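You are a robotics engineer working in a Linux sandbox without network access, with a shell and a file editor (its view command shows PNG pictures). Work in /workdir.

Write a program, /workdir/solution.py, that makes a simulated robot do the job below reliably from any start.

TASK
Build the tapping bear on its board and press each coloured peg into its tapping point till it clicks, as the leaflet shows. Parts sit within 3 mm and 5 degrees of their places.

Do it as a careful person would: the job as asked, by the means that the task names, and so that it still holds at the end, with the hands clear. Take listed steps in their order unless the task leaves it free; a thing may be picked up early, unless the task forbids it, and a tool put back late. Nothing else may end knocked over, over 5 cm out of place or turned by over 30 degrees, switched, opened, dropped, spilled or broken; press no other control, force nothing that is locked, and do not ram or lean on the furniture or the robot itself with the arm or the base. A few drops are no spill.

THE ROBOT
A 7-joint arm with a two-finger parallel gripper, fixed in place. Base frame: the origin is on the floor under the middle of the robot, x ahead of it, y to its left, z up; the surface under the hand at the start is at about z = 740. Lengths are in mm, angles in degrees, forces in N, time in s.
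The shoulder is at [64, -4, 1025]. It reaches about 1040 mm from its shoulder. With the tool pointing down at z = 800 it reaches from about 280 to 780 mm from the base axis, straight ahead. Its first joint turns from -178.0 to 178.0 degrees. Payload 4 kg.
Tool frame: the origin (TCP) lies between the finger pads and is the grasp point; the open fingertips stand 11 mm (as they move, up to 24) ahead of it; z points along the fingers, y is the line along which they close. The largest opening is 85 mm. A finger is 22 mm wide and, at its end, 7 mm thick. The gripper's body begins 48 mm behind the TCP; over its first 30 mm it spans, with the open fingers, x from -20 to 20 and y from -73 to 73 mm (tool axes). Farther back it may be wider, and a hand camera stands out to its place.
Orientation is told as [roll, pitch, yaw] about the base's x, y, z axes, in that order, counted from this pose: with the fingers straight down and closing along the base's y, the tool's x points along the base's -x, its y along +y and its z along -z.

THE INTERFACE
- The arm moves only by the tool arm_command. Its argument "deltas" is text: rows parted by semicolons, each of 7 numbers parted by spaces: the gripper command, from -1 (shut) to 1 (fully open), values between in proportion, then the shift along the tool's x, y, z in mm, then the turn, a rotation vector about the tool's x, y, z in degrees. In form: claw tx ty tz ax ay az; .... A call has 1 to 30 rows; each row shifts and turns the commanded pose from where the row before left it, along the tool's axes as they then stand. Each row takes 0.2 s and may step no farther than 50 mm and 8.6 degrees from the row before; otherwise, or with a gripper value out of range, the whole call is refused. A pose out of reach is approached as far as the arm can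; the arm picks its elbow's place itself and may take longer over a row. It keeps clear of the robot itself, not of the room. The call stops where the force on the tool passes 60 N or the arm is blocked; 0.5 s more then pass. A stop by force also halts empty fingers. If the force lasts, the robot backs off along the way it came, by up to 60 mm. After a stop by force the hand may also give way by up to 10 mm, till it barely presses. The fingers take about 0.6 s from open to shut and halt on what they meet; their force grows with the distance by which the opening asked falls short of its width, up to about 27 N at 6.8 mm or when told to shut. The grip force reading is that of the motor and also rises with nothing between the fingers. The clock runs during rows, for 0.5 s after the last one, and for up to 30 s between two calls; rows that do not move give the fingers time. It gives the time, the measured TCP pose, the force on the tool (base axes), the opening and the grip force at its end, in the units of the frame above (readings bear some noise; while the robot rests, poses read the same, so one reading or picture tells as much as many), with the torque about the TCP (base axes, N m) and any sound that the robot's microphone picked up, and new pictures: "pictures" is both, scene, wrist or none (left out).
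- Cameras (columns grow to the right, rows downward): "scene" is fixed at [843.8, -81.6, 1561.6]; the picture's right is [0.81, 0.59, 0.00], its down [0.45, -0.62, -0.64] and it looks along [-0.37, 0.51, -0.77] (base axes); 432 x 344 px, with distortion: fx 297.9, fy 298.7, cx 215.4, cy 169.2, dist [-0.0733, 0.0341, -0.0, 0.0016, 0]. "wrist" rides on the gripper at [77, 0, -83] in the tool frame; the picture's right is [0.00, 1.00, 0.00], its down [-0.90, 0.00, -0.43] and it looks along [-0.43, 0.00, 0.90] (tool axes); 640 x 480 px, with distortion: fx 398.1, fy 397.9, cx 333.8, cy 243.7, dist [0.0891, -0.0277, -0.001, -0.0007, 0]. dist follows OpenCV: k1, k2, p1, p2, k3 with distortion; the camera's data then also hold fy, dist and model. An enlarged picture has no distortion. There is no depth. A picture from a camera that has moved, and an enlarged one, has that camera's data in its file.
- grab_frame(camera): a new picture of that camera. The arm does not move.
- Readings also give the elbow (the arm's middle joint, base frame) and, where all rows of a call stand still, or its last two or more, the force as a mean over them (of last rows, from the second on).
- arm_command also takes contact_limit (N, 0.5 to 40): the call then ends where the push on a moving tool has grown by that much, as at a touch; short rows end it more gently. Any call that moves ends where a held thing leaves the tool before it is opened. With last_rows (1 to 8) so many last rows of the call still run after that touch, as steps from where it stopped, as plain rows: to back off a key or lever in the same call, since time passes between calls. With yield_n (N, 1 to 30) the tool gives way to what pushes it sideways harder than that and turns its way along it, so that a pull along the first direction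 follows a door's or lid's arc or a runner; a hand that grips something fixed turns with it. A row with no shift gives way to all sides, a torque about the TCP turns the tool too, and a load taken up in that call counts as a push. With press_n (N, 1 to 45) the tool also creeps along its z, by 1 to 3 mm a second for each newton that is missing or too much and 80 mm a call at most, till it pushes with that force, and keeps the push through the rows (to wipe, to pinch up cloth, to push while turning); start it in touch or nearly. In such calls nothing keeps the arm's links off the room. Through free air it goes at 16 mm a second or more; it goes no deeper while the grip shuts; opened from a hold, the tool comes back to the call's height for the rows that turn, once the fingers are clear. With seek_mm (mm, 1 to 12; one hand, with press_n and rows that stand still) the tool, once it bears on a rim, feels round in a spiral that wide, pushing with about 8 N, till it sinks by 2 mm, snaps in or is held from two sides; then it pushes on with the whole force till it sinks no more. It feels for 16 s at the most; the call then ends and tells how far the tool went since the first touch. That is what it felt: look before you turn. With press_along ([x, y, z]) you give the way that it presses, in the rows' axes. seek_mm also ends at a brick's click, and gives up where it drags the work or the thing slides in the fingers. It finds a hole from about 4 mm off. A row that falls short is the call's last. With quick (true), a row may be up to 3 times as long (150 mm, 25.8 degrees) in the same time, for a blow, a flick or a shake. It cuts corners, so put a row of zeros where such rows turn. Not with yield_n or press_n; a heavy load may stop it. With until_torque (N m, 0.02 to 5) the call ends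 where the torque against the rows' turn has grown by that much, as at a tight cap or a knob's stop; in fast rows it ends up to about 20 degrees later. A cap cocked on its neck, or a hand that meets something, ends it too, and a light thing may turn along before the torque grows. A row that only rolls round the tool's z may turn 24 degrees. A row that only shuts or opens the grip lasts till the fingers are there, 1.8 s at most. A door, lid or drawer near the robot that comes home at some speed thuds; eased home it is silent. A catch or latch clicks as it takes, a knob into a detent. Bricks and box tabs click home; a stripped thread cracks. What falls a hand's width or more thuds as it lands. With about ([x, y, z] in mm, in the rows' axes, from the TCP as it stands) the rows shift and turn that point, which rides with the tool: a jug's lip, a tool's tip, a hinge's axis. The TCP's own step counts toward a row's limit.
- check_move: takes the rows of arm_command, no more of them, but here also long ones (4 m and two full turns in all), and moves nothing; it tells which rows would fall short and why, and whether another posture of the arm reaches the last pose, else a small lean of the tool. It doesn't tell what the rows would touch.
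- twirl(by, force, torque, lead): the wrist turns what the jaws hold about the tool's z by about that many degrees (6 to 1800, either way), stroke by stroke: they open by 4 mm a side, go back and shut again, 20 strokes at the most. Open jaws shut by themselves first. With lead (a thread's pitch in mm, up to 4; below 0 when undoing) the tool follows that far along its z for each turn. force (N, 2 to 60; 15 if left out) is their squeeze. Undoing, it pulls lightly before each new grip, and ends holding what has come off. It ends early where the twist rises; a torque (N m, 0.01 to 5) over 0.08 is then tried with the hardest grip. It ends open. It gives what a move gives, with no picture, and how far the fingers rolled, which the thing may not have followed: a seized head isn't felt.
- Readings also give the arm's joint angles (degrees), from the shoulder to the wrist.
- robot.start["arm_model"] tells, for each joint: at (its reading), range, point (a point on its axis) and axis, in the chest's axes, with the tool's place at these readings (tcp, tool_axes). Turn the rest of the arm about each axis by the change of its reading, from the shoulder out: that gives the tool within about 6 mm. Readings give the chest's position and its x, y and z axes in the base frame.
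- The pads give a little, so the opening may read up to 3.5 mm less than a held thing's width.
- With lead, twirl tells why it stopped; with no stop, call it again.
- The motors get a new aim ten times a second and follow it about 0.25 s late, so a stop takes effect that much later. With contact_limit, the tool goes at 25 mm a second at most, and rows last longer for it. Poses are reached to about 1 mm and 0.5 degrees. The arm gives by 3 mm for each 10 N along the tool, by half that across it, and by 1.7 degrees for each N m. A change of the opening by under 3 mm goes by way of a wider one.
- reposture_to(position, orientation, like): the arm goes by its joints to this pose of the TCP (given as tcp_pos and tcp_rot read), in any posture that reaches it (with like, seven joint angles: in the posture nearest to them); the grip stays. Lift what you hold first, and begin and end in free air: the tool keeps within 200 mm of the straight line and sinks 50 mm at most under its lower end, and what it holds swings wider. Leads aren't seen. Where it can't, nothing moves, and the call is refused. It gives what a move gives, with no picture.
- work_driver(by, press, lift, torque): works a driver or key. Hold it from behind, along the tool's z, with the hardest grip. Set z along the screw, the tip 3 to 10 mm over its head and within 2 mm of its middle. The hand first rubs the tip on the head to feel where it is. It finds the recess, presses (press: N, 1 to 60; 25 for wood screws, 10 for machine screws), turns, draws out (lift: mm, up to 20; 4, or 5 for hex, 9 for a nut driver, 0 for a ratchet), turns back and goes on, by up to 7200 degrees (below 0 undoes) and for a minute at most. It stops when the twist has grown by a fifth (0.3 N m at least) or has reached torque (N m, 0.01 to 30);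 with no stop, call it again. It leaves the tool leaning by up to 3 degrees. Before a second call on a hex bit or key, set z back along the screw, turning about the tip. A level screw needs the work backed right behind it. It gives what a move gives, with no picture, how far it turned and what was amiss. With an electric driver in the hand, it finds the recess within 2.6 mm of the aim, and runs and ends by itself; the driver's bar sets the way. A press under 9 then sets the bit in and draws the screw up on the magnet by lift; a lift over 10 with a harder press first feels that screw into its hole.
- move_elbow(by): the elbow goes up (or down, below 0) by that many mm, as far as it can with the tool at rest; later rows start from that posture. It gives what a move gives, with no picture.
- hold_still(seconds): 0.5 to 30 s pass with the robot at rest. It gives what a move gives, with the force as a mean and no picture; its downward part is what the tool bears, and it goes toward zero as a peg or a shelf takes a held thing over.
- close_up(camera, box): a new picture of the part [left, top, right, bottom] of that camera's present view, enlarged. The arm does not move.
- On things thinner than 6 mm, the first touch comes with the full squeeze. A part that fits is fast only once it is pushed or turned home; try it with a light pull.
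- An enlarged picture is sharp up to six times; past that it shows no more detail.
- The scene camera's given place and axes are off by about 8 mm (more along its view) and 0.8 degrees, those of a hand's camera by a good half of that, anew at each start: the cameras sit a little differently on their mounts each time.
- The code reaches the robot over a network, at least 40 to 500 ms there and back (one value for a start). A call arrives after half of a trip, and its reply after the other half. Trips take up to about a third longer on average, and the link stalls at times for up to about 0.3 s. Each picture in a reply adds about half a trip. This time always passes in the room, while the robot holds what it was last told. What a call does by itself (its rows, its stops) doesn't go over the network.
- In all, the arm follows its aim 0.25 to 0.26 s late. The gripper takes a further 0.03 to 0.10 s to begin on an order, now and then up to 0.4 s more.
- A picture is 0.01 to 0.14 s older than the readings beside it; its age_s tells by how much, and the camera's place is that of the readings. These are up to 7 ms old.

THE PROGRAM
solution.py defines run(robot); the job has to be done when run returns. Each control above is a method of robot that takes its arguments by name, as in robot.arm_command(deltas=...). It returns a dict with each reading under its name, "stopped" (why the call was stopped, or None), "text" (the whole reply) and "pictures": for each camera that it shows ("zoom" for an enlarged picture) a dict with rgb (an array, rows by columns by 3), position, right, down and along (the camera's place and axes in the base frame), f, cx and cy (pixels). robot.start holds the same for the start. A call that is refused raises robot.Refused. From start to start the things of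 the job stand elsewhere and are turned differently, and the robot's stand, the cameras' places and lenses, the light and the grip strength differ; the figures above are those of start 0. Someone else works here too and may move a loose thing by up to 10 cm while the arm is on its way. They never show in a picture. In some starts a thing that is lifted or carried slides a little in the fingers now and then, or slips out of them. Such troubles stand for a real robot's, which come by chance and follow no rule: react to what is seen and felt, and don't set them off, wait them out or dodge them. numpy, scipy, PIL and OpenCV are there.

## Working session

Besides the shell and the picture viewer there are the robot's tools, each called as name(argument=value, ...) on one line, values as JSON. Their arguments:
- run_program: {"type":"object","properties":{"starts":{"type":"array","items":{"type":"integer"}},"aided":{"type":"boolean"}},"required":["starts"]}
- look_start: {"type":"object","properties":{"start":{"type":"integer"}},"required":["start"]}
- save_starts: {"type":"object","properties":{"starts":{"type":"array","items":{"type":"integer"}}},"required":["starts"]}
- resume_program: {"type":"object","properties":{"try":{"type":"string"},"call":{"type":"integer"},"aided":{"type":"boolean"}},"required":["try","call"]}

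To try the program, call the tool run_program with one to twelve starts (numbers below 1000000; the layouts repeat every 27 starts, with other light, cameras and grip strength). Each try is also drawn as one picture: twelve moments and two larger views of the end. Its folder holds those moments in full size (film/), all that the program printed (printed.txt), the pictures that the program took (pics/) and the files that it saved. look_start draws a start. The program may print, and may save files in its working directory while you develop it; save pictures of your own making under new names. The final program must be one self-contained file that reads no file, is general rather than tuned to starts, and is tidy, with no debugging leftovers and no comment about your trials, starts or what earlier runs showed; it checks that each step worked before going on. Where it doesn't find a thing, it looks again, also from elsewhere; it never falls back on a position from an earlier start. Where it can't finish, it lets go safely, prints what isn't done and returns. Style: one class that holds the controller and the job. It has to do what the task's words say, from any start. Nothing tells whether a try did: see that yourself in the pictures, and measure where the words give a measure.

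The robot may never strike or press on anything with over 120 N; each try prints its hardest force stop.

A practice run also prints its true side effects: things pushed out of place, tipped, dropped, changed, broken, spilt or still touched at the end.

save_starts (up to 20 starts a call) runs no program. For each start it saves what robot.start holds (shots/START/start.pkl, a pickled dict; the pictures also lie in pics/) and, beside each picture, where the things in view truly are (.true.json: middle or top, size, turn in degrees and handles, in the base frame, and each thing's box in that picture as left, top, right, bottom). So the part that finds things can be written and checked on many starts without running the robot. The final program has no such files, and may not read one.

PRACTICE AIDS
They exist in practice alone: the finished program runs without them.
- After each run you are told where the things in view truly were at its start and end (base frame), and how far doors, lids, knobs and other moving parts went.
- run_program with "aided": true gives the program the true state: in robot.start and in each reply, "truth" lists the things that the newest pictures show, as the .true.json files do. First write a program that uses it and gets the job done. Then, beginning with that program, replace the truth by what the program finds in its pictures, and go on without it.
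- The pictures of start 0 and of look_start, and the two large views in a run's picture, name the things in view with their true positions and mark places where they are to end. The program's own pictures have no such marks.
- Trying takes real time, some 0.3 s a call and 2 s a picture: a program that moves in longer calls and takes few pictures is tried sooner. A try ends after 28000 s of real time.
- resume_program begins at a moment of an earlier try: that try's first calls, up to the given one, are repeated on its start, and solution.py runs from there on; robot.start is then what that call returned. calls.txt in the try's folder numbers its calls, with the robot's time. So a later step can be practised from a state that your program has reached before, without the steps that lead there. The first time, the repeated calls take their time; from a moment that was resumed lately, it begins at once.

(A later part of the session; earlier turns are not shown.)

```bash
cd /workdir; sed -n 266,330p src/e_job.py; cat src/a_geometry.py src/b_kit.py
```

```text
        """Finds the step's thing and takes a close look at it."""
        kind = STEPS[step][0]

        def nearest(pose):
            return min((thing for thing in self.loose if thing.kind == kind),
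                       key=lambda thing: gap(thing.pose, pose), default=None)

        shifts = [0.0, 70.0]
        thing = nearest(self.place_of(step))
        for _ in range(7):
            if thing:
                spot, views = thing.pose, []
                for span in (70, 25):
                    views += self.look_round(spot[:3, 3], 200 if kind in POINTS else 260, span)
                    self.identify(views, ALL_KINDS if self.wary else [kind])
                    thing = nearest(spot)
                    if thing and thing.merit > 0.7 and sum(in_sight(view, thing.pose[:3, 3], 14) for view in views) > 1:
                        break
                if thing and gap(thing.pose, spot) < 30:
                    if thing.merit > (0.45 if kind == 'white' else 0.6):
                        return thing
                    self.decoys.append(thing)
                    self.loose = [other for other in self.loose if other is not thing]
                    thing = None
                elif thing and gap(thing.pose, spot) > 160:
                    thing = None
            elif shifts:
                self.wary = True
                self.survey(shifts.pop(0))
                thing = nearest(self.place_of(step))
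        self.decoys = []
        raise RuntimeError(f'the {kind} is not to be seen')

    def in_place(self, step, views):
        """Whether the views show the step's thing in its place."""
        kind, place = STEPS[step][0], self.place_of(step)
        if kind in POINTS:
            return stands_at(views, kind, place)
        found = fit(views, kind, place, ANYHOW)
        off = inverse(place) @ found.pose
        return (found.support > 0.5 and np.linalg.norm(off[:2, 3]) < 4 and abs(off[2, 3]) < 5
                and turn_between(place, found.pose) < 5)

    def review(self):
        """Looks the board over from both sides, and reopens every step whose thing is not in its place."""
        views = self.look_round(self.board[:3, 3], 330, 130)
        found = max((self.spot_board(view, 450, FLAT) for view in views), key=lambda found: found.support)
        found = self.fit_board(views, found.pose, FLAT)
        if found.support > 0.5 and (gap(found.pose, self.board) > 2 or turn_between(found.pose, self.board) > 1):
            self.board = found.pose
        for step in self.built:
            spot = self.place_of(step)[:3, 3]
            if not self.in_place(step, views) and not self.in_place(step, self.look_round(spot, 250, 120)):
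                self.built = tuple(other for other in self.built if other != step)
                self.loose.append(loose_thing(STEPS[step][0], self.place_of(step)))
                self.wary = True

    # ---- planning -----------------------------------------------------------------------------

    def open_steps(self):
        return [step for step in range(len(STEPS)) if step not in self.built]

    def place_of(self, step):
        return self.board @ STEPS[step][1]

"""Builds the tapping bear on its board and presses the eight pegs home.

The hand camera is calibrated on the board. Every thing is found and tracked by fitting its edges
in the pictures, also while it is held. Grasps are chosen against a height map of the table and the
arm's reach; what cannot go to its place in one move is first set down in a better pose.
"""
from contextlib import suppress
from functools import cache
from itertools import product
from types import SimpleNamespace

import cv2
import numpy as np
from scipy import fft
from scipy.spatial.transform import Rotation


# ---------------------------------------------------------------------------------------------
# Poses are 4 x 4 matrices; lengths are in mm and angles in degrees.
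# ---------------------------------------------------------------------------------------------

def altered(record, **changes):
    return SimpleNamespace(**{**vars(record), **changes})


def frame(x=0.0, y=0.0, z=0.0, yaw=0.0, pitch=0.0, roll=0.0):
    (ca, cb, cc), (sa, sb, sc) = (f(np.radians([yaw, pitch, roll])) for f in (np.cos, np.sin))
    return np.array([[ca * cb, ca * sb * sc - sa * cc, ca * sb * cc + sa * sc, x],
                     [sa * cb, sa * sb * sc + ca * cc, sa * sb * cc - ca * sc, y],
                     [-sb, cb * sc, cb * cc, z],
                     [0.0, 0.0, 0.0, 1.0]])


FINGERS_DOWN = np.diag([-1.0, 1.0, -1.0, 1.0])


def inverse(pose):
    out = np.eye(4)
    out[:3, :3] = pose[:3, :3].T
    out[:3, 3] = -pose[:3, :3].T @ pose[:3, 3]
    return out


def apply(pose, points):
    return np.asarray(points, float) @ pose[:3, :3].T + pose[:3, 3]


def raised(pose, height):
    return frame(z=height) @ pose


def nudged(pose, step, axes=np.eye(3)):
    """The pose shifted by step[:3] and turned about its own origin by step[3:], along given axes."""
    out = pose.copy()
    out[:3, :3] = cv2.Rodrigues(axes @ np.radians(step[3:]))[0] @ pose[:3, :3]
    out[:3, 3] += axes @ step[:3]
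    return out


def step_between(a, b):
    """The step along the base axes that nudges one pose into the other."""
    return np.r_[b[:3, 3] - a[:3, 3], np.degrees(Rotation.from_matrix(b[:3, :3] @ a[:3, :3].T).as_rotvec())]


def heading(vector):
    return np.degrees(np.arctan2(vector[1], vector[0]))


def wrap(angle):
    return (angle + 180.0) % 360.0 - 180.0


def lean(pose):
    """The angle of the pose's z axis from the vertical."""
    return np.degrees(np.arccos(np.clip(pose[..., 2, 2], -1.0, 1.0)))


def gap(a, b):
    """The level distance between two poses."""
    return np.linalg.norm(a[:2, 3] - b[:2, 3])


def turn_between(a, b):
    return np.linalg.norm(step_between(a, b)[3:])


def unit(vectors):
    return vectors / (np.linalg.norm(vectors, axis=-1, keepdims=True) + 1e-9)


def oval(x, y, a, b=None, start=0.0, end=360.0):
    t = np.radians(np.linspace(start, end, 48, endpoint=end - start < 360))
    return np.c_[x + a * np.cos(t), y + (b or a) * np.sin(t)]


def oblong(a, b):
    return np.array([[-a, -b], [a, -b], [a, b], [-a, b]], float)


def hull(points):
    return cv2.convexHull(np.asarray(points, np.float32))[:, 0].astype(float)


def moved(pose, outline, z=0.0):
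    return apply(pose, np.c_[outline, np.full(len(outline), z)])


def inside(outline, points, margin=0.0):
    """Which points lie in a convex, counter-clockwise outline that has grown by the margin."""
    along = unit(np.roll(outline, -1, 0) - outline)
    outward = np.c_[along[:, 1], -along[:, 0]]
    return (points @ outward.T - (outline * outward).sum(1)).max(-1) < margin


def walk(outline, spacing):
    """Evenly spaced points on a closed outline (further columns ride along), with outward normals."""
    ring = np.vstack([outline, outline[:1]])
    run = np.r_[0.0, np.cumsum(np.linalg.norm(np.diff(ring[:, :2], axis=0), axis=1))]
    count = max(8, int(run[-1] / spacing))
    at = (np.arange(count) + 0.5) * run[-1] / count
    points = np.stack([np.interp(at, run, column) for column in ring.T], 1)
    along = unit(np.diff(ring[:, :2], axis=0))[np.searchsorted(run, at) - 1]
    return points, np.c_[along[:, 1], -along[:, 0]]


def paint(canvas, outline, value):
    cv2.fillConvexPoly(canvas, np.round(np.clip(outline, -2e4, 2e4) * 16).astype(np.int32), value, shift=4)


def disc(radius):
    return cv2.getStructuringElement(cv2.MORPH_ELLIPSE, (2 * int(radius) + 1,) * 2)


# ---------------------------------------------------------------------------------------------
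# The kit. A flat part is a stack of convex faces (outline, height, colour, is it a raised solid).
# ---------------------------------------------------------------------------------------------

PAINT = dict(grey=(115, 115, 112), brown=(130, 92, 66), cream=(190, 160, 110), teal=(112, 146, 136),
             shade=(85, 115, 106), hole=(45, 32, 24), black=(48, 48, 45), red=(140, 44, 42),
             orange=(195, 100, 42), yellow=(195, 160, 45), green=(46, 92, 48), blue=(50, 78, 140),
             straw=(225, 195, 110), purple=(84, 54, 110), pink=(182, 108, 120), white=(185, 180, 170))
TABLE = 740.0
BOARD_TOP, PART_TOP, KNOB_TOP = 14.0, 16.0, 28.0

# A peg's origin is the middle of its cap, and its z axis points from the stem to the cap.
PEG_RADIUS, CAP_HALF, STEM_RADIUS, PEG_FOOT = 7.4, 10.0, 4.2, 20.0
CAP, STEM = (np.vstack([np.c_[oval(0, 0, radius), np.full(48, z)] for radius, z in profile]) for profile in (
    [(PEG_RADIUS, -CAP_HALF), (PEG_RADIUS, CAP_HALF - 3.0), (6.8, CAP_HALF - 1.0), (4.8, CAP_HALF)],
    [(STEM_RADIUS - 0.7, -PEG_FOOT), (STEM_RADIUS, 1.0 - PEG_FOOT), (STEM_RADIUS, -CAP_HALF)]))

# The places on the board and the tapping points in their parts, both in the leaflet's order.
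PLACES = [('body', frame(0.2, -56.7, BOARD_TOP)), ('head', frame(0.0, 74.85, BOARD_TOP)),
          ('arm', frame(92.45, -30.05, BOARD_TOP, -24.9)), ('arm', frame(-92.55, -30.05, BOARD_TOP, 204.9)),
          ('leg', frame(79.85, -115.7, BOARD_TOP, -34.6)), ('leg', frame(-79.95, -115.7, BOARD_TOP, 214.6))]
POINTS = dict(red=('head', (-0.05, 42.9, PART_TOP)), orange=('head', (17.1, 14.6, PART_TOP)),
              yellow=('head', (54.5, -2.6, PART_TOP)), green=('head', (-42.45, -20.8, PART_TOP)),
              blue=('head', (0.0, -27.8, KNOB_TOP)), purple=('head', (0.0, -57.55, PART_TOP)),
              pink=('body', (-20.15, 44.55, PART_TOP)), white=('body', (42.6, 5.35, PART_TOP)))
STEPS = PLACES + [(colour, dict(PLACES)[part] @ frame(x, y, z + CAP_HALF))
                  for colour, (part, (x, y, z)) in POINTS.items()]
HOLES = dict(body=[(17.7, 43.6), (-0.5, -49.7)], head=[(58.4, 45.95), (-58.4, 45.95)],
             arm=[(-24.0, 0.0), (2.15, 0.0)], leg=[(-21.9, 0.0), (-0.8, 0.0)],
             block=list(product((-54.0, -18.0, 18.0, 54.0), (-19.7, 19.7))))
KNOBS = dict(body=(0.0, -7.1, 25.9, 29.9), head=(0.0, -25.75, 23.8, 20.8))


def tone(rgb):
    """Colours as log chroma (two channels) and log brightness: light and shade only shift the last."""
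    logs = np.log(np.asarray(rgb, np.float32) + 8)
    return logs @ np.array([[1, 0, 0.2], [-1, -1, 0.2], [0, 1, 0.2]], np.float32)


TONES = {name: tone(rgb) for name, rgb in PAINT.items()}


def faces_of(kind, mounted=False):
    """The faces of a part, named by its kind, or of the board, named by the tuple of the steps done on it."""
    def holes(z, radius=5.4):
        return [(oval(x, y, radius), z, 'hole', False) for x, y in HOLES[kind] if not mounted]

    def rings(z):
        return [(oval(x, y, radius), z, colour, False)
                for name, (part, (x, y, height)) in POINTS.items() if (part, height) == (kind, z)
                for radius, colour in ((9.25, name), (5.7, 'hole' if z == PART_TOP else 'cream'))]

    def paw(x):
        return [(outline, PART_TOP, 'cream', False) for outline in
                (oval(x, 0, 6.65, 8.2), oval(x + 12.05, 0, 2.9), oval(x + 9, 8.1, 2.9), oval(x + 9, -8.1, 2.9))]

    if kind == 'body':
        return ([(oval(0, 6.6, 55.2, 68.0, 126.5, 413.5), 15.1, 'brown', True)] + holes(15.3) + rings(PART_TOP)
                + [(oval(*KNOBS[kind]), 27.1, 'cream', True)])
    if kind == 'head':
        return ([(oval(x, y, 22.9), 12.6, 'brown', True) for x, y in HOLES[kind]] + holes(12.6)
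                + [(oval(0, -6.3, 72.2, 62.3), 15.1, 'brown', True)] + rings(PART_TOP)
                + [(oval(x, -1.6, 5.5), PART_TOP, 'black', False) for x in (-30.35, 30.35)]
                + [(oval(*KNOBS[kind]), 27.1, 'cream', True)] + rings(KNOB_TOP)
                + [(oval(0, -12.7, 8.0, 4.65), KNOB_TOP, 'black', False)])
    if kind == 'arm':
        return [(hull([*oval(-22, 0, 18), *oval(22, 0, 18)]), 15.1, 'brown', True)] + holes(15.3) + paw(20.35)
    if kind == 'leg':
        return ([(hull([*oval(-21.7, 0, 18.1), *oval(17.5, 0, 22.6, 24.7)]), 15.1, 'brown', True)]
                + holes(15.3) + paw(17.85))
    if kind == 'block':
        return [(oblong(70, 35), PART_TOP, 'cream', True)] + holes(15.3, 4.7)
    if kind in POINTS:
        return [(oval(0, 0, PEG_RADIUS), CAP_HALF - 0.9, kind, True)]
    faces = [(oblong(138, 158), BOARD_TOP, 'teal', True)]
    for step, (part, place) in enumerate(PLACES):
        if step not in kind:
            faces += [(moved(place, outline)[:, :2], BOARD_TOP, 'shade', False)
                      for outline, z, _, solid in faces_of(part) if solid and z < PART_TOP]
            faces += [(oval(x, y, 4.8), 27.1, 'cream', True) for x, y, _ in moved(place, HOLES[part])]
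    return faces + [(moved(STEPS[step][1], outline)[:, :2], z + STEPS[step][1][2, 3], colour, solid)
                    for step in kind for outline, z, colour, solid in faces_of(STEPS[step][0], True)]


@cache
def model_of(kind):
    """A flat thing's visible edges, with the colour step at each, its solids and a small plan view of it."""
    faces = faces_of(kind)
    edges = []
    for index, (outline, z, colour, solid) in enumerate(faces):
        points, normals = walk(outline, np.clip(np.ptp(outline, axis=0).max() / 9, 2.5, 7.0))
        beside = np.tile(TONES['grey'], (len(points), 1))
        foot = np.full(len(points), 0.9 if solid else z)
        bare = np.ones(len(points), bool)
        for other, (sheet, height, other_colour, _) in enumerate(faces):
            if other < index:
                around = inside(sheet, points + normals * 0.7)
                beside[around] = TONES[other_colour]
                foot[around] = height + 0.9 if solid else z
            elif other > index:
                bare &= ~inside(sheet, points, 0.7)
        step, wall = TONES[colour] - beside, TONES['cream' if colour == 'teal' else colour] - beside
        bare &= np.linalg.norm(step, axis=1) > 0.05
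        edges.append(np.c_[points, 0 * foot + z, step, points, foot, wall, normals, 0 * foot][bare])
    edges = np.vstack(edges)
    cell = 6.0 if isinstance(kind, tuple) else 3.0
    cells = np.ceil(np.abs(edges[:, :2]).max(0) / cell).astype(int) + 2
    plan = np.tile(TONES['grey'], (cells[1] * 8, cells[0] * 8, 1))
    for outline, _, colour, _ in faces:
        paint(plan, (outline / cell + cells) * 4 - 0.5, TONES[colour].tolist())
    solids = [np.vstack([moved(np.eye(4), outline, height) for height in (0.0, np.ceil(z))])
              for outline, z, _, solid in faces if solid]
    return SimpleNamespace(tops=edges[:, :6], feet=edges[:, 6:12], normals=edges[:, 12:], solids=solids, cell=cell,
                           top=np.ceil(faces[0][1]), radius=np.linalg.norm(edges[:, :2], axis=1).max(),
                           plan=cv2.resize(plan, None, fx=0.25, fy=0.25, interpolation=cv2.INTER_AREA))


def solids_of(kind, pose):
    """The thing as convex clouds of points."""
    return [apply(pose, cloud) for cloud in ((CAP, STEM) if kind in POINTS else model_of(kind).solids)]
```

```bash
cd /workdir; cat src/c_hand.py; cat dev/sm.py dev/lg.py dev/ed.py dev/crop.py dev/rv.py dev/t20.py
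```

```text
# ---------------------------------------------------------------------------------------------
# The hand and the arm: what they can reach, what they would touch, and how they can hold a thing.
# ---------------------------------------------------------------------------------------------

SHOULDER = np.array([60.0, 0.0, 1025.0])
UPPER_ARM, FOREARM, WRIST_TO_TOOL = 420.7, 314.4, 309.5
CAMERA = np.array([77.0, 0.0, -83.0])
WIDE_OPEN = 85.0
SLACK = 9.0
HOVER = 45.0
MARGINS = (1, 4, 10)
MAP_HALF = 750


def fingertip(width):
    """How far the fingertips stand ahead of the tool point at this opening."""
    return np.sqrt(57.5 ** 2 - (width / 2 - 5.5) ** 2) - 33.2


def finger_boxes(width):
    """The fingers as boxes in the tool frame, each as its ranges along x, y and z."""
    tip, pad = fingertip(width), width / 2
    finger = [((-11, 11), (pad, pad + 7), (tip - 38, tip)), ((-7.5, 7.5), (pad, pad + 14), (tip - 38, tip - 5.5)),
              ((-19, 19), (pad, pad + 17), (-60, tip - 37)), ((-14, 14), (pad, pad + 34), (-60, tip - 43))]
    return finger + [(x, (-y[1], -y[0]), z) for x, y, z in finger]


PALM_BOXES = [((-23, 23), (-78, 78), (-103, -44)), ((-48, 48), (-48, 48), (-330, -100)),
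              ((-62, -28), (-23, 23), (-123, -82)), ((62, 103), (-19, 19), (-119, -81)),
              ((0, 82), (-50, 50), (-172, -134))]


def corners(box):
    return np.array(list(product(*box)), float)


@cache
def hand_points(width):
    """Points all over the hand's skin; they lie closest on the fingertips."""
    clouds = []
    for box in finger_boxes(width) + PALM_BOXES:
        spacing = (5, 5, 8) if box[2][1] > 0 else (14, 14, 25)
        grid = corners([np.linspace(low, high, int((high - low) / step) + 2) for (low, high), step in zip(box, spacing)])
        clouds.append(grid[np.isclose(grid[..., None], np.array(box)).any((1, 2))])
    return np.vstack(clouds).astype(np.float32)


def posture(tools):
    """With the elbow up: the wrist's distance from the shoulder, its bend, and its twist."""
    ahead = tools[..., :3, 2]
    wrist = tools[..., :3, 3] - WRIST_TO_TOOL * ahead - SHOULDER
    reach = np.linalg.norm(wrist, axis=-1, keepdims=True)
    side = unit(np.cross([0, 0, 1.0], wrist))
    along = (UPPER_ARM ** 2 - FOREARM ** 2 + reach ** 2) / (2 * reach)
    elbow = unit(wrist) * along + np.cross(unit(wrist), side) * np.sqrt(np.maximum(UPPER_ARM ** 2 - along ** 2, 0))
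    forearm = unit(wrist - elbow)
    hinge = unit(np.cross(forearm, ahead))
    bend = np.degrees(np.arccos(np.clip((forearm * ahead).sum(-1), -1, 1)))
    twist = np.degrees(np.arctan2((hinge * tools[..., :3, 0]).sum(-1), -(hinge * tools[..., :3, 1]).sum(-1)))
    return reach[..., 0], np.where((hinge * side).sum(-1) > 0.2, bend, -bend), twist


def strain(tools, slack=0.0):
    """What these tool poses cost the arm; it is endless for those that it cannot take."""
    reach, bend, twist = posture(tools)
    cost = (np.maximum(reach - 690, 0) / 12 + np.maximum(30 - bend, 0) / 5 + np.maximum(bend - 95, 0) / 5
            + np.maximum(np.abs(twist) - 110, 0) / 12 + np.abs(twist) / 150)
    able = ((reach < 722 + slack) & (reach > 300) & (bend > 15 - slack) & (bend < 108 + slack)
            & (np.abs(twist) < 152 + slack) & (lean(tools) > 124 - slack))
    return np.where(able, cost, np.inf)


def relief_of(clouds, middle):
    """The heights of these solids over the table, in 1 mm cells, grown sideways by each margin."""
    corner = middle[:2] - MAP_HALF
    heights = np.zeros((2 * MAP_HALF,) * 2, np.uint8)
    for cloud in sorted(clouds, key=lambda cloud: cloud[:, 2].max()):
        paint(heights, hull(cloud[:, :2]) - corner, int(np.clip(round(cloud[:, 2].max() - TABLE), 0, 255)))
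    return SimpleNamespace(corner=corner, heights=[heights] + [cv2.dilate(heights, disc(m)) for m in MARGINS])


def height_at(relief, spot):
    column, row = np.clip(np.round(spot[:2] - relief.corner), 0, 2 * MAP_HALF - 1).astype(int)
    return TABLE + float(relief.heights[0][row, column])


def headroom(relief, poses, points):
    """How far the points, carried by each pose, stay over the relief: one row for each of its margins."""
    room = np.empty((len(relief.heights), len(poses)))
    shifted = (frame(*(0.5 - relief.corner), -TABLE) @ poses).astype(np.float32)
    for start in range(0, len(poses), 200):
        batch = shifted[start:start + 200]
        x, y, z = np.moveaxis(batch[:, :3, :3] @ points.T.astype(np.float32) + batch[:, :3, 3:], 1, 0)
        cells = np.clip(y, 0, 2 * MAP_HALF - 1).astype(int) * 2 * MAP_HALF + np.clip(x, 0, 2 * MAP_HALF - 1).astype(int)
        room[:, start:start + 200] = [(z - heights.take(cells)).min(1) for heights in relief.heights]
    return room


def toll(relief, tools, opening, lenient=False):
    """What it costs to come straight down to each of these tool poses with this opening."""
    slack, room, margin = (4.0, 0.0, 0) if lenient else (0.0, 0.6, 1)
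    cost = np.maximum(strain(tools, slack), strain(raised(tools, HOVER), slack)) + ((180 - lean(tools)) / 21) ** 2
    able = np.isfinite(cost)
    tight = headroom(relief, tools[able], hand_points(round(opening))) < room
    cost[able] += np.where(tight[margin], np.inf, [0.0, 8.0, 4.0, 1.0] @ tight)
    return cost


def grip_at(contact, pitch, depth, width, aside=0.0):
    """The tool pose whose pads cover a contact frame's origin, with their lowest corner `depth` under it."""
    sine, cosine = abs(np.sin(np.radians(pitch))), np.cos(np.radians(pitch))
    across = np.clip(aside - 0.15 * pitch, -7, 7)
    behind = (depth - (11 + np.sign(pitch) * across) * sine) / cosine
    return contact @ frame(pitch=pitch) @ FINGERS_DOWN @ frame(-across, 0, behind - fingertip(width))


def grips_of(kind, pose):
    """The ways to take a thing that lies so: the tool's pose, the thing's pose in the tool, its width and a cost."""
    grips = []

    def add(thing, contact, pitches, depth, width, cost, aside=0.0):
        for pitch in pitches:
            tool = grip_at(contact, pitch, depth, width, aside)
            grips.append(SimpleNamespace(kind=kind, tool=tool, pose=inverse(tool) @ thing, width=width,
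                                         lean=lean(thing), cost=cost + 0.3 * (pitch < 0)))

    def add_slanting(peg, along, slants, cost=0.0):
        contact = peg @ frame(z=along, pitch=-90)
        add(peg, contact, slants, 6.0, 2 * PEG_RADIUS, cost)
        add(peg, contact @ frame(yaw=180), np.negative(slants), 6.0, 2 * PEG_RADIUS, cost)

    pitches = (0, 8, -8, 16, -16, 24, -24, 32, -32, 40, 48)
    if kind in KNOBS:
        x, y, a, b = KNOBS[kind]
        for yaw in range(0, 360, 15):
            sine, cosine = np.sin(np.radians(yaw)), np.cos(np.radians(yaw))
            add(pose, pose @ frame(x, y, 23.0, yaw), pitches, 5.4, 2 * np.hypot(a * sine, b * cosine),
                abs(y * sine) / 6 + 4 * abs(sine * cosine))
    elif kind not in POINTS:
        spots = [(x, 36.0, abs(x) / 15) for x in (0, 10, 20, -10, -20)] if kind == 'arm' else [(17.5, 49.4, 0.0)]
        for (x, width, cost), yaw in product(spots, (0, 180)):
            add(pose, pose @ frame(x, 0, 10.0, yaw), pitches, 6.5, width, cost)
            add(pose, pose @ frame(x, 0, 14.0, yaw), (0,), 2.7, width, cost + 4)
    elif lean(pose) < 45:
        for yaw in range(0, 360, 15):
            peg = frame(*pose[:3, 3], yaw)
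            add(peg, raised(peg, 3), pitches, 6.0, 2 * PEG_RADIUS, 0.0)
            for aside in (5, -5):
                add(peg, raised(peg, 3), (0, 16, 32), 6.0, 2 * PEG_RADIUS, 1.5, aside)
    elif lean(pose) < 135:
        peg = frame(*pose[:3, 3], heading(pose[:, 2]), 90)
        add_slanting(peg, 0.0, (0, 20, -20, 40, 45, 50))
        for along in (6, -6, 12, -12):
            add_slanting(peg, along, (0, 20, -20), abs(along) / 3)
        for yaw, aside in product((90, -90), (0, 6, -6)):
            add(peg, peg @ frame(z=(CAP_HALF - PEG_FOOT) / 2, pitch=-90) @ frame(yaw=yaw), (0, 16, -16, 32), 6.0,
                CAP_HALF + PEG_FOOT, 10.0 + abs(aside), aside)
    else:
        for yaw in range(0, 360, 15):
            add_slanting(frame(*pose[:3, 3], yaw, 180), -6.5, (-40, -45, -50))
    return grips


def ways_to_take(thing, relief):
    """The grips that the arm can get at, with their full costs and openings; tight ones if there are no others."""
    for spare in (SLACK, SLACK / 2):
        grips = [altered(grip, opening=min(grip.width + spare, WIDE_OPEN),
                         cost=grip.cost + toll(relief, grip.tool[None], grip.width + spare, spare < SLACK)[0])
                 for grip in grips_of(thing.kind, thing.pose)]
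        grips = [grip for grip in grips if grip.cost < np.inf]
        if grips:
            break
    return grips


def sweep(start, end):
    """Close-set tool poses from one to the other; the hand spins the way that the wrist allows."""
    ends = []
    for pose in (start, end):
        tilt = unit(np.cross([0, 0, -1.0], pose[:3, 2])) * np.arccos(np.clip(-pose[2, 2], -1, 1))
        spin = heading(pose[:3, 3] - SHOULDER) + posture(pose)[2]
        spin += wrap(heading(cv2.Rodrigues(-tilt)[0] @ pose[:3, 0]) - spin)
        ends.append(np.r_[pose[:3, 3], np.degrees(tilt), spin])
    change = ends[1] - ends[0]
    count = int(max(np.linalg.norm(change[:3]) / 20, np.linalg.norm(change[3:]) / 7)) + 2
    return np.array([nudged(frame(yaw=at[6] + 180) @ FINGERS_DOWN, at[:6])
                     for at in np.linspace(*ends, count)])
# summary of tries: aims per fit_in, troubles, peak forces, time
import re,sys,glob
for d in sorted(g for a in sys.argv[1:] for g in glob.glob(f'runs/{a}*')):
    L=open(d+'/log.txt').read().split('\n');aims=[];F=0;Fx=0;left=[];sup=1
    for l in L:
        if '> fit_in' in l: aims.append(0)
        if re.match(r'\s*> aim ',l) and aims: aims[-1]+=1
        m=re.search(r" F \[(\S+), (\S+), (\S+)\]",l)
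        if m: F=max(F,float(m[3]));Fx=max(Fx,(float(m[1])**2+float(m[2])**2)**.5)
        m=re.match(r'\s*aimed \(([\d.]+)',l)
        if m: sup=min(sup,float(m[1]))
    n=lambda p:sum(p in l for l in L)
    print(d[5:],'aims',''.join(map(str,aims)),'Fz',F,'Fxy %.1f'%Fx,'minsup',sup,'snaps',n('heard: snap'),'surveys',n('> survey'),'reviews',n('> review'),'puts',n('> put_down'),'home',n('> press_home'),'thud',n('thud'),L[-2][-14:])
import re,sys
run,pat=sys.argv[1],sys.argv[2];before=int(sys.argv[3]);after=int(sys.argv[4]);nth=int(sys.argv[5]) if len(sys.argv)>5 else 0
L=open(f'runs/{run}/log.txt').read().split('\n')
def short(l):
    l=l.strip()
    l=re.sub(r" q \[[^\]]*\]","",l) if 'Q' not in sys.argv else l
    l=re.sub(r" t=\S+","",l);l=l.replace("{'contact_limit': ","{c").replace(', ',' ').replace('kind=','').replace('pose=','').replace(' yaw ',' y').replace(' lean ',' l');l=re.sub(r' cpu \S+','',l)
    l=re.sub(r"the force on the tool changed.*","TOUCH",l)
    return l[:int(sys.argv[6]) if len(sys.argv)>6 and sys.argv[6].isdigit() else 190]
L=[l for l in L if not re.match(r'\s*> (check_hold|plan|carry|in_place|release|finish)',l)]
i=[k for k,l in enumerate(L) if re.search(pat,l)][nth]
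for l in L[max(i-before,0):i+after+1]: print(short(l))

def sub(path, old, new, count=1):
    s=open(path).read()
    assert s.count(old)>=1, (path, old)
    if count==1: assert s.count(old)==1, (path, old, s.count(old))
    open(path,'w').write(s.replace(old,new))
def between(path, start, end, new):
    s=open(path).read()
    i=s.index(start); j=s.index(end,i)
    open(path,'w').write(s[:i]+new+s[j:])
A,B,C,D,E='src/a_geometry.py','src/b_kit.py','src/c_hand.py','src/d_vision.py','src/e_job.py'
from rv import *
# crop.py RUN x y z halfmm n1 n2 ... : enlarged crops round a world point (or 'held')
V=load(sys.argv[1]);ims=[]
held=sys.argv[2]=='held'
a=sys.argv[3:] if held else sys.argv[5:]
half=float(a[0]);ns=[int(x) for x in a[1:] if x!='dots']
for n in ns:
    d=V[n];v=vw(d);p=(d.tool@d.held.pose)[:3,3] if held else np.array([float(x) for x in sys.argv[2:5]])
    u=project(v,p);h=half*zoom(v,p);S=160/h
    im=canvas(v,S)
    if 'dots' in a:
        if d.held: dots(im,v,d.held.kind,d.tool@d.held.pose,S,good=(255,255,0))
        for t in d.loose: dots(im,v,t.kind,t.pose,S)
    ims.append(cv2.getRectSubPix(im,(320,320),tuple((u*S).tolist())))
mont(ims,min(len(ims),4),'dev/m1.png',ns)
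from off import *
def load(run):
    out={}
    with open(f'runs/{run}/views.pkl','rb') as f:
        while True:
            try: d=pickle.load(f)
            except EOFError: break
            out[d['n']]=SimpleNamespace(**d)
    return out
def vw(d):
    pic=dict(d.pic);pic['rgb']=cv2.imdecode(pic['rgb'],1)
    v=view_of(pic,d.tool,d.mount,d.gains)
    cover(v,v.free,[apply(d.tool,corners(b)) for b in finger_boxes(d.width)],0,4)
    return v
def canvas(v,S=1):
    im=np.ascontiguousarray(v.rgb[:,:,::-1].clip(0,255).astype(np.uint8));e=cv2.morphologyEx(v.free,cv2.MORPH_GRADIENT,np.ones((2,2),np.uint8))>0;im[e]=(0,0,200)
    return cv2.resize(im,None,fx=S,fy=S)
def dots(im,v,k,pose,S=1,good=(0,255,0)):
    m=match(v,k,pose,1.2)
    if not m: return im
    e=misses(v,m,pose);ok=np.abs(e)<max(.9*zoom(v,pose[:3,3]),1.1)
    for u,o,w in zip(project(v,apply(pose,m.points)),ok,m.weights):
        cv2.circle(im,tuple(np.round((u+.5)*S-.5).astype(int)),1,(255,0,255) if w<.5 else good if o else (0,0,255),-1)
    return im
if __name__=='__main__':
    V=load(sys.argv[1]);ims=[];ns=[int(a) for a in sys.argv[2:]]
    for n in ns:
        d=V[n];v=vw(d);im=canvas(v)
        if d.held:
            dots(im,v,d.held.kind,d.tool@d.held.pose,good=(255,255,0))
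            cover(v,v.free,solids_of(d.held.kind,d.tool@d.held.pose),0,5)
        if d.board is not None: dots(im,v,d.built,d.board)
        for t in d.loose: dots(im,v,t.kind,t.pose)
        ims.append(im)
    mont(ims,min(len(ims),3 if len(ims)!=4 else 2),'dev/m1.png',ns)
from rv import *
def builder(V,n,over=None):
    d=V[n];st=pickle.load(open('shots/0/start.pkl','rb'));b=BearBuilder(SimpleNamespace(start=st))
    b.tool=b.order=d.tool;b.board=d.board;b.built=d.built;b.loose=list(d.loose);b.fixtures=d.fixtures;b.held=d.held;b.mount=d.mount;b.gains=d.gains
    if over: b.overview=[vw(V[k]) for k in V if over[0]<=k<=over[1]]
    return b
```

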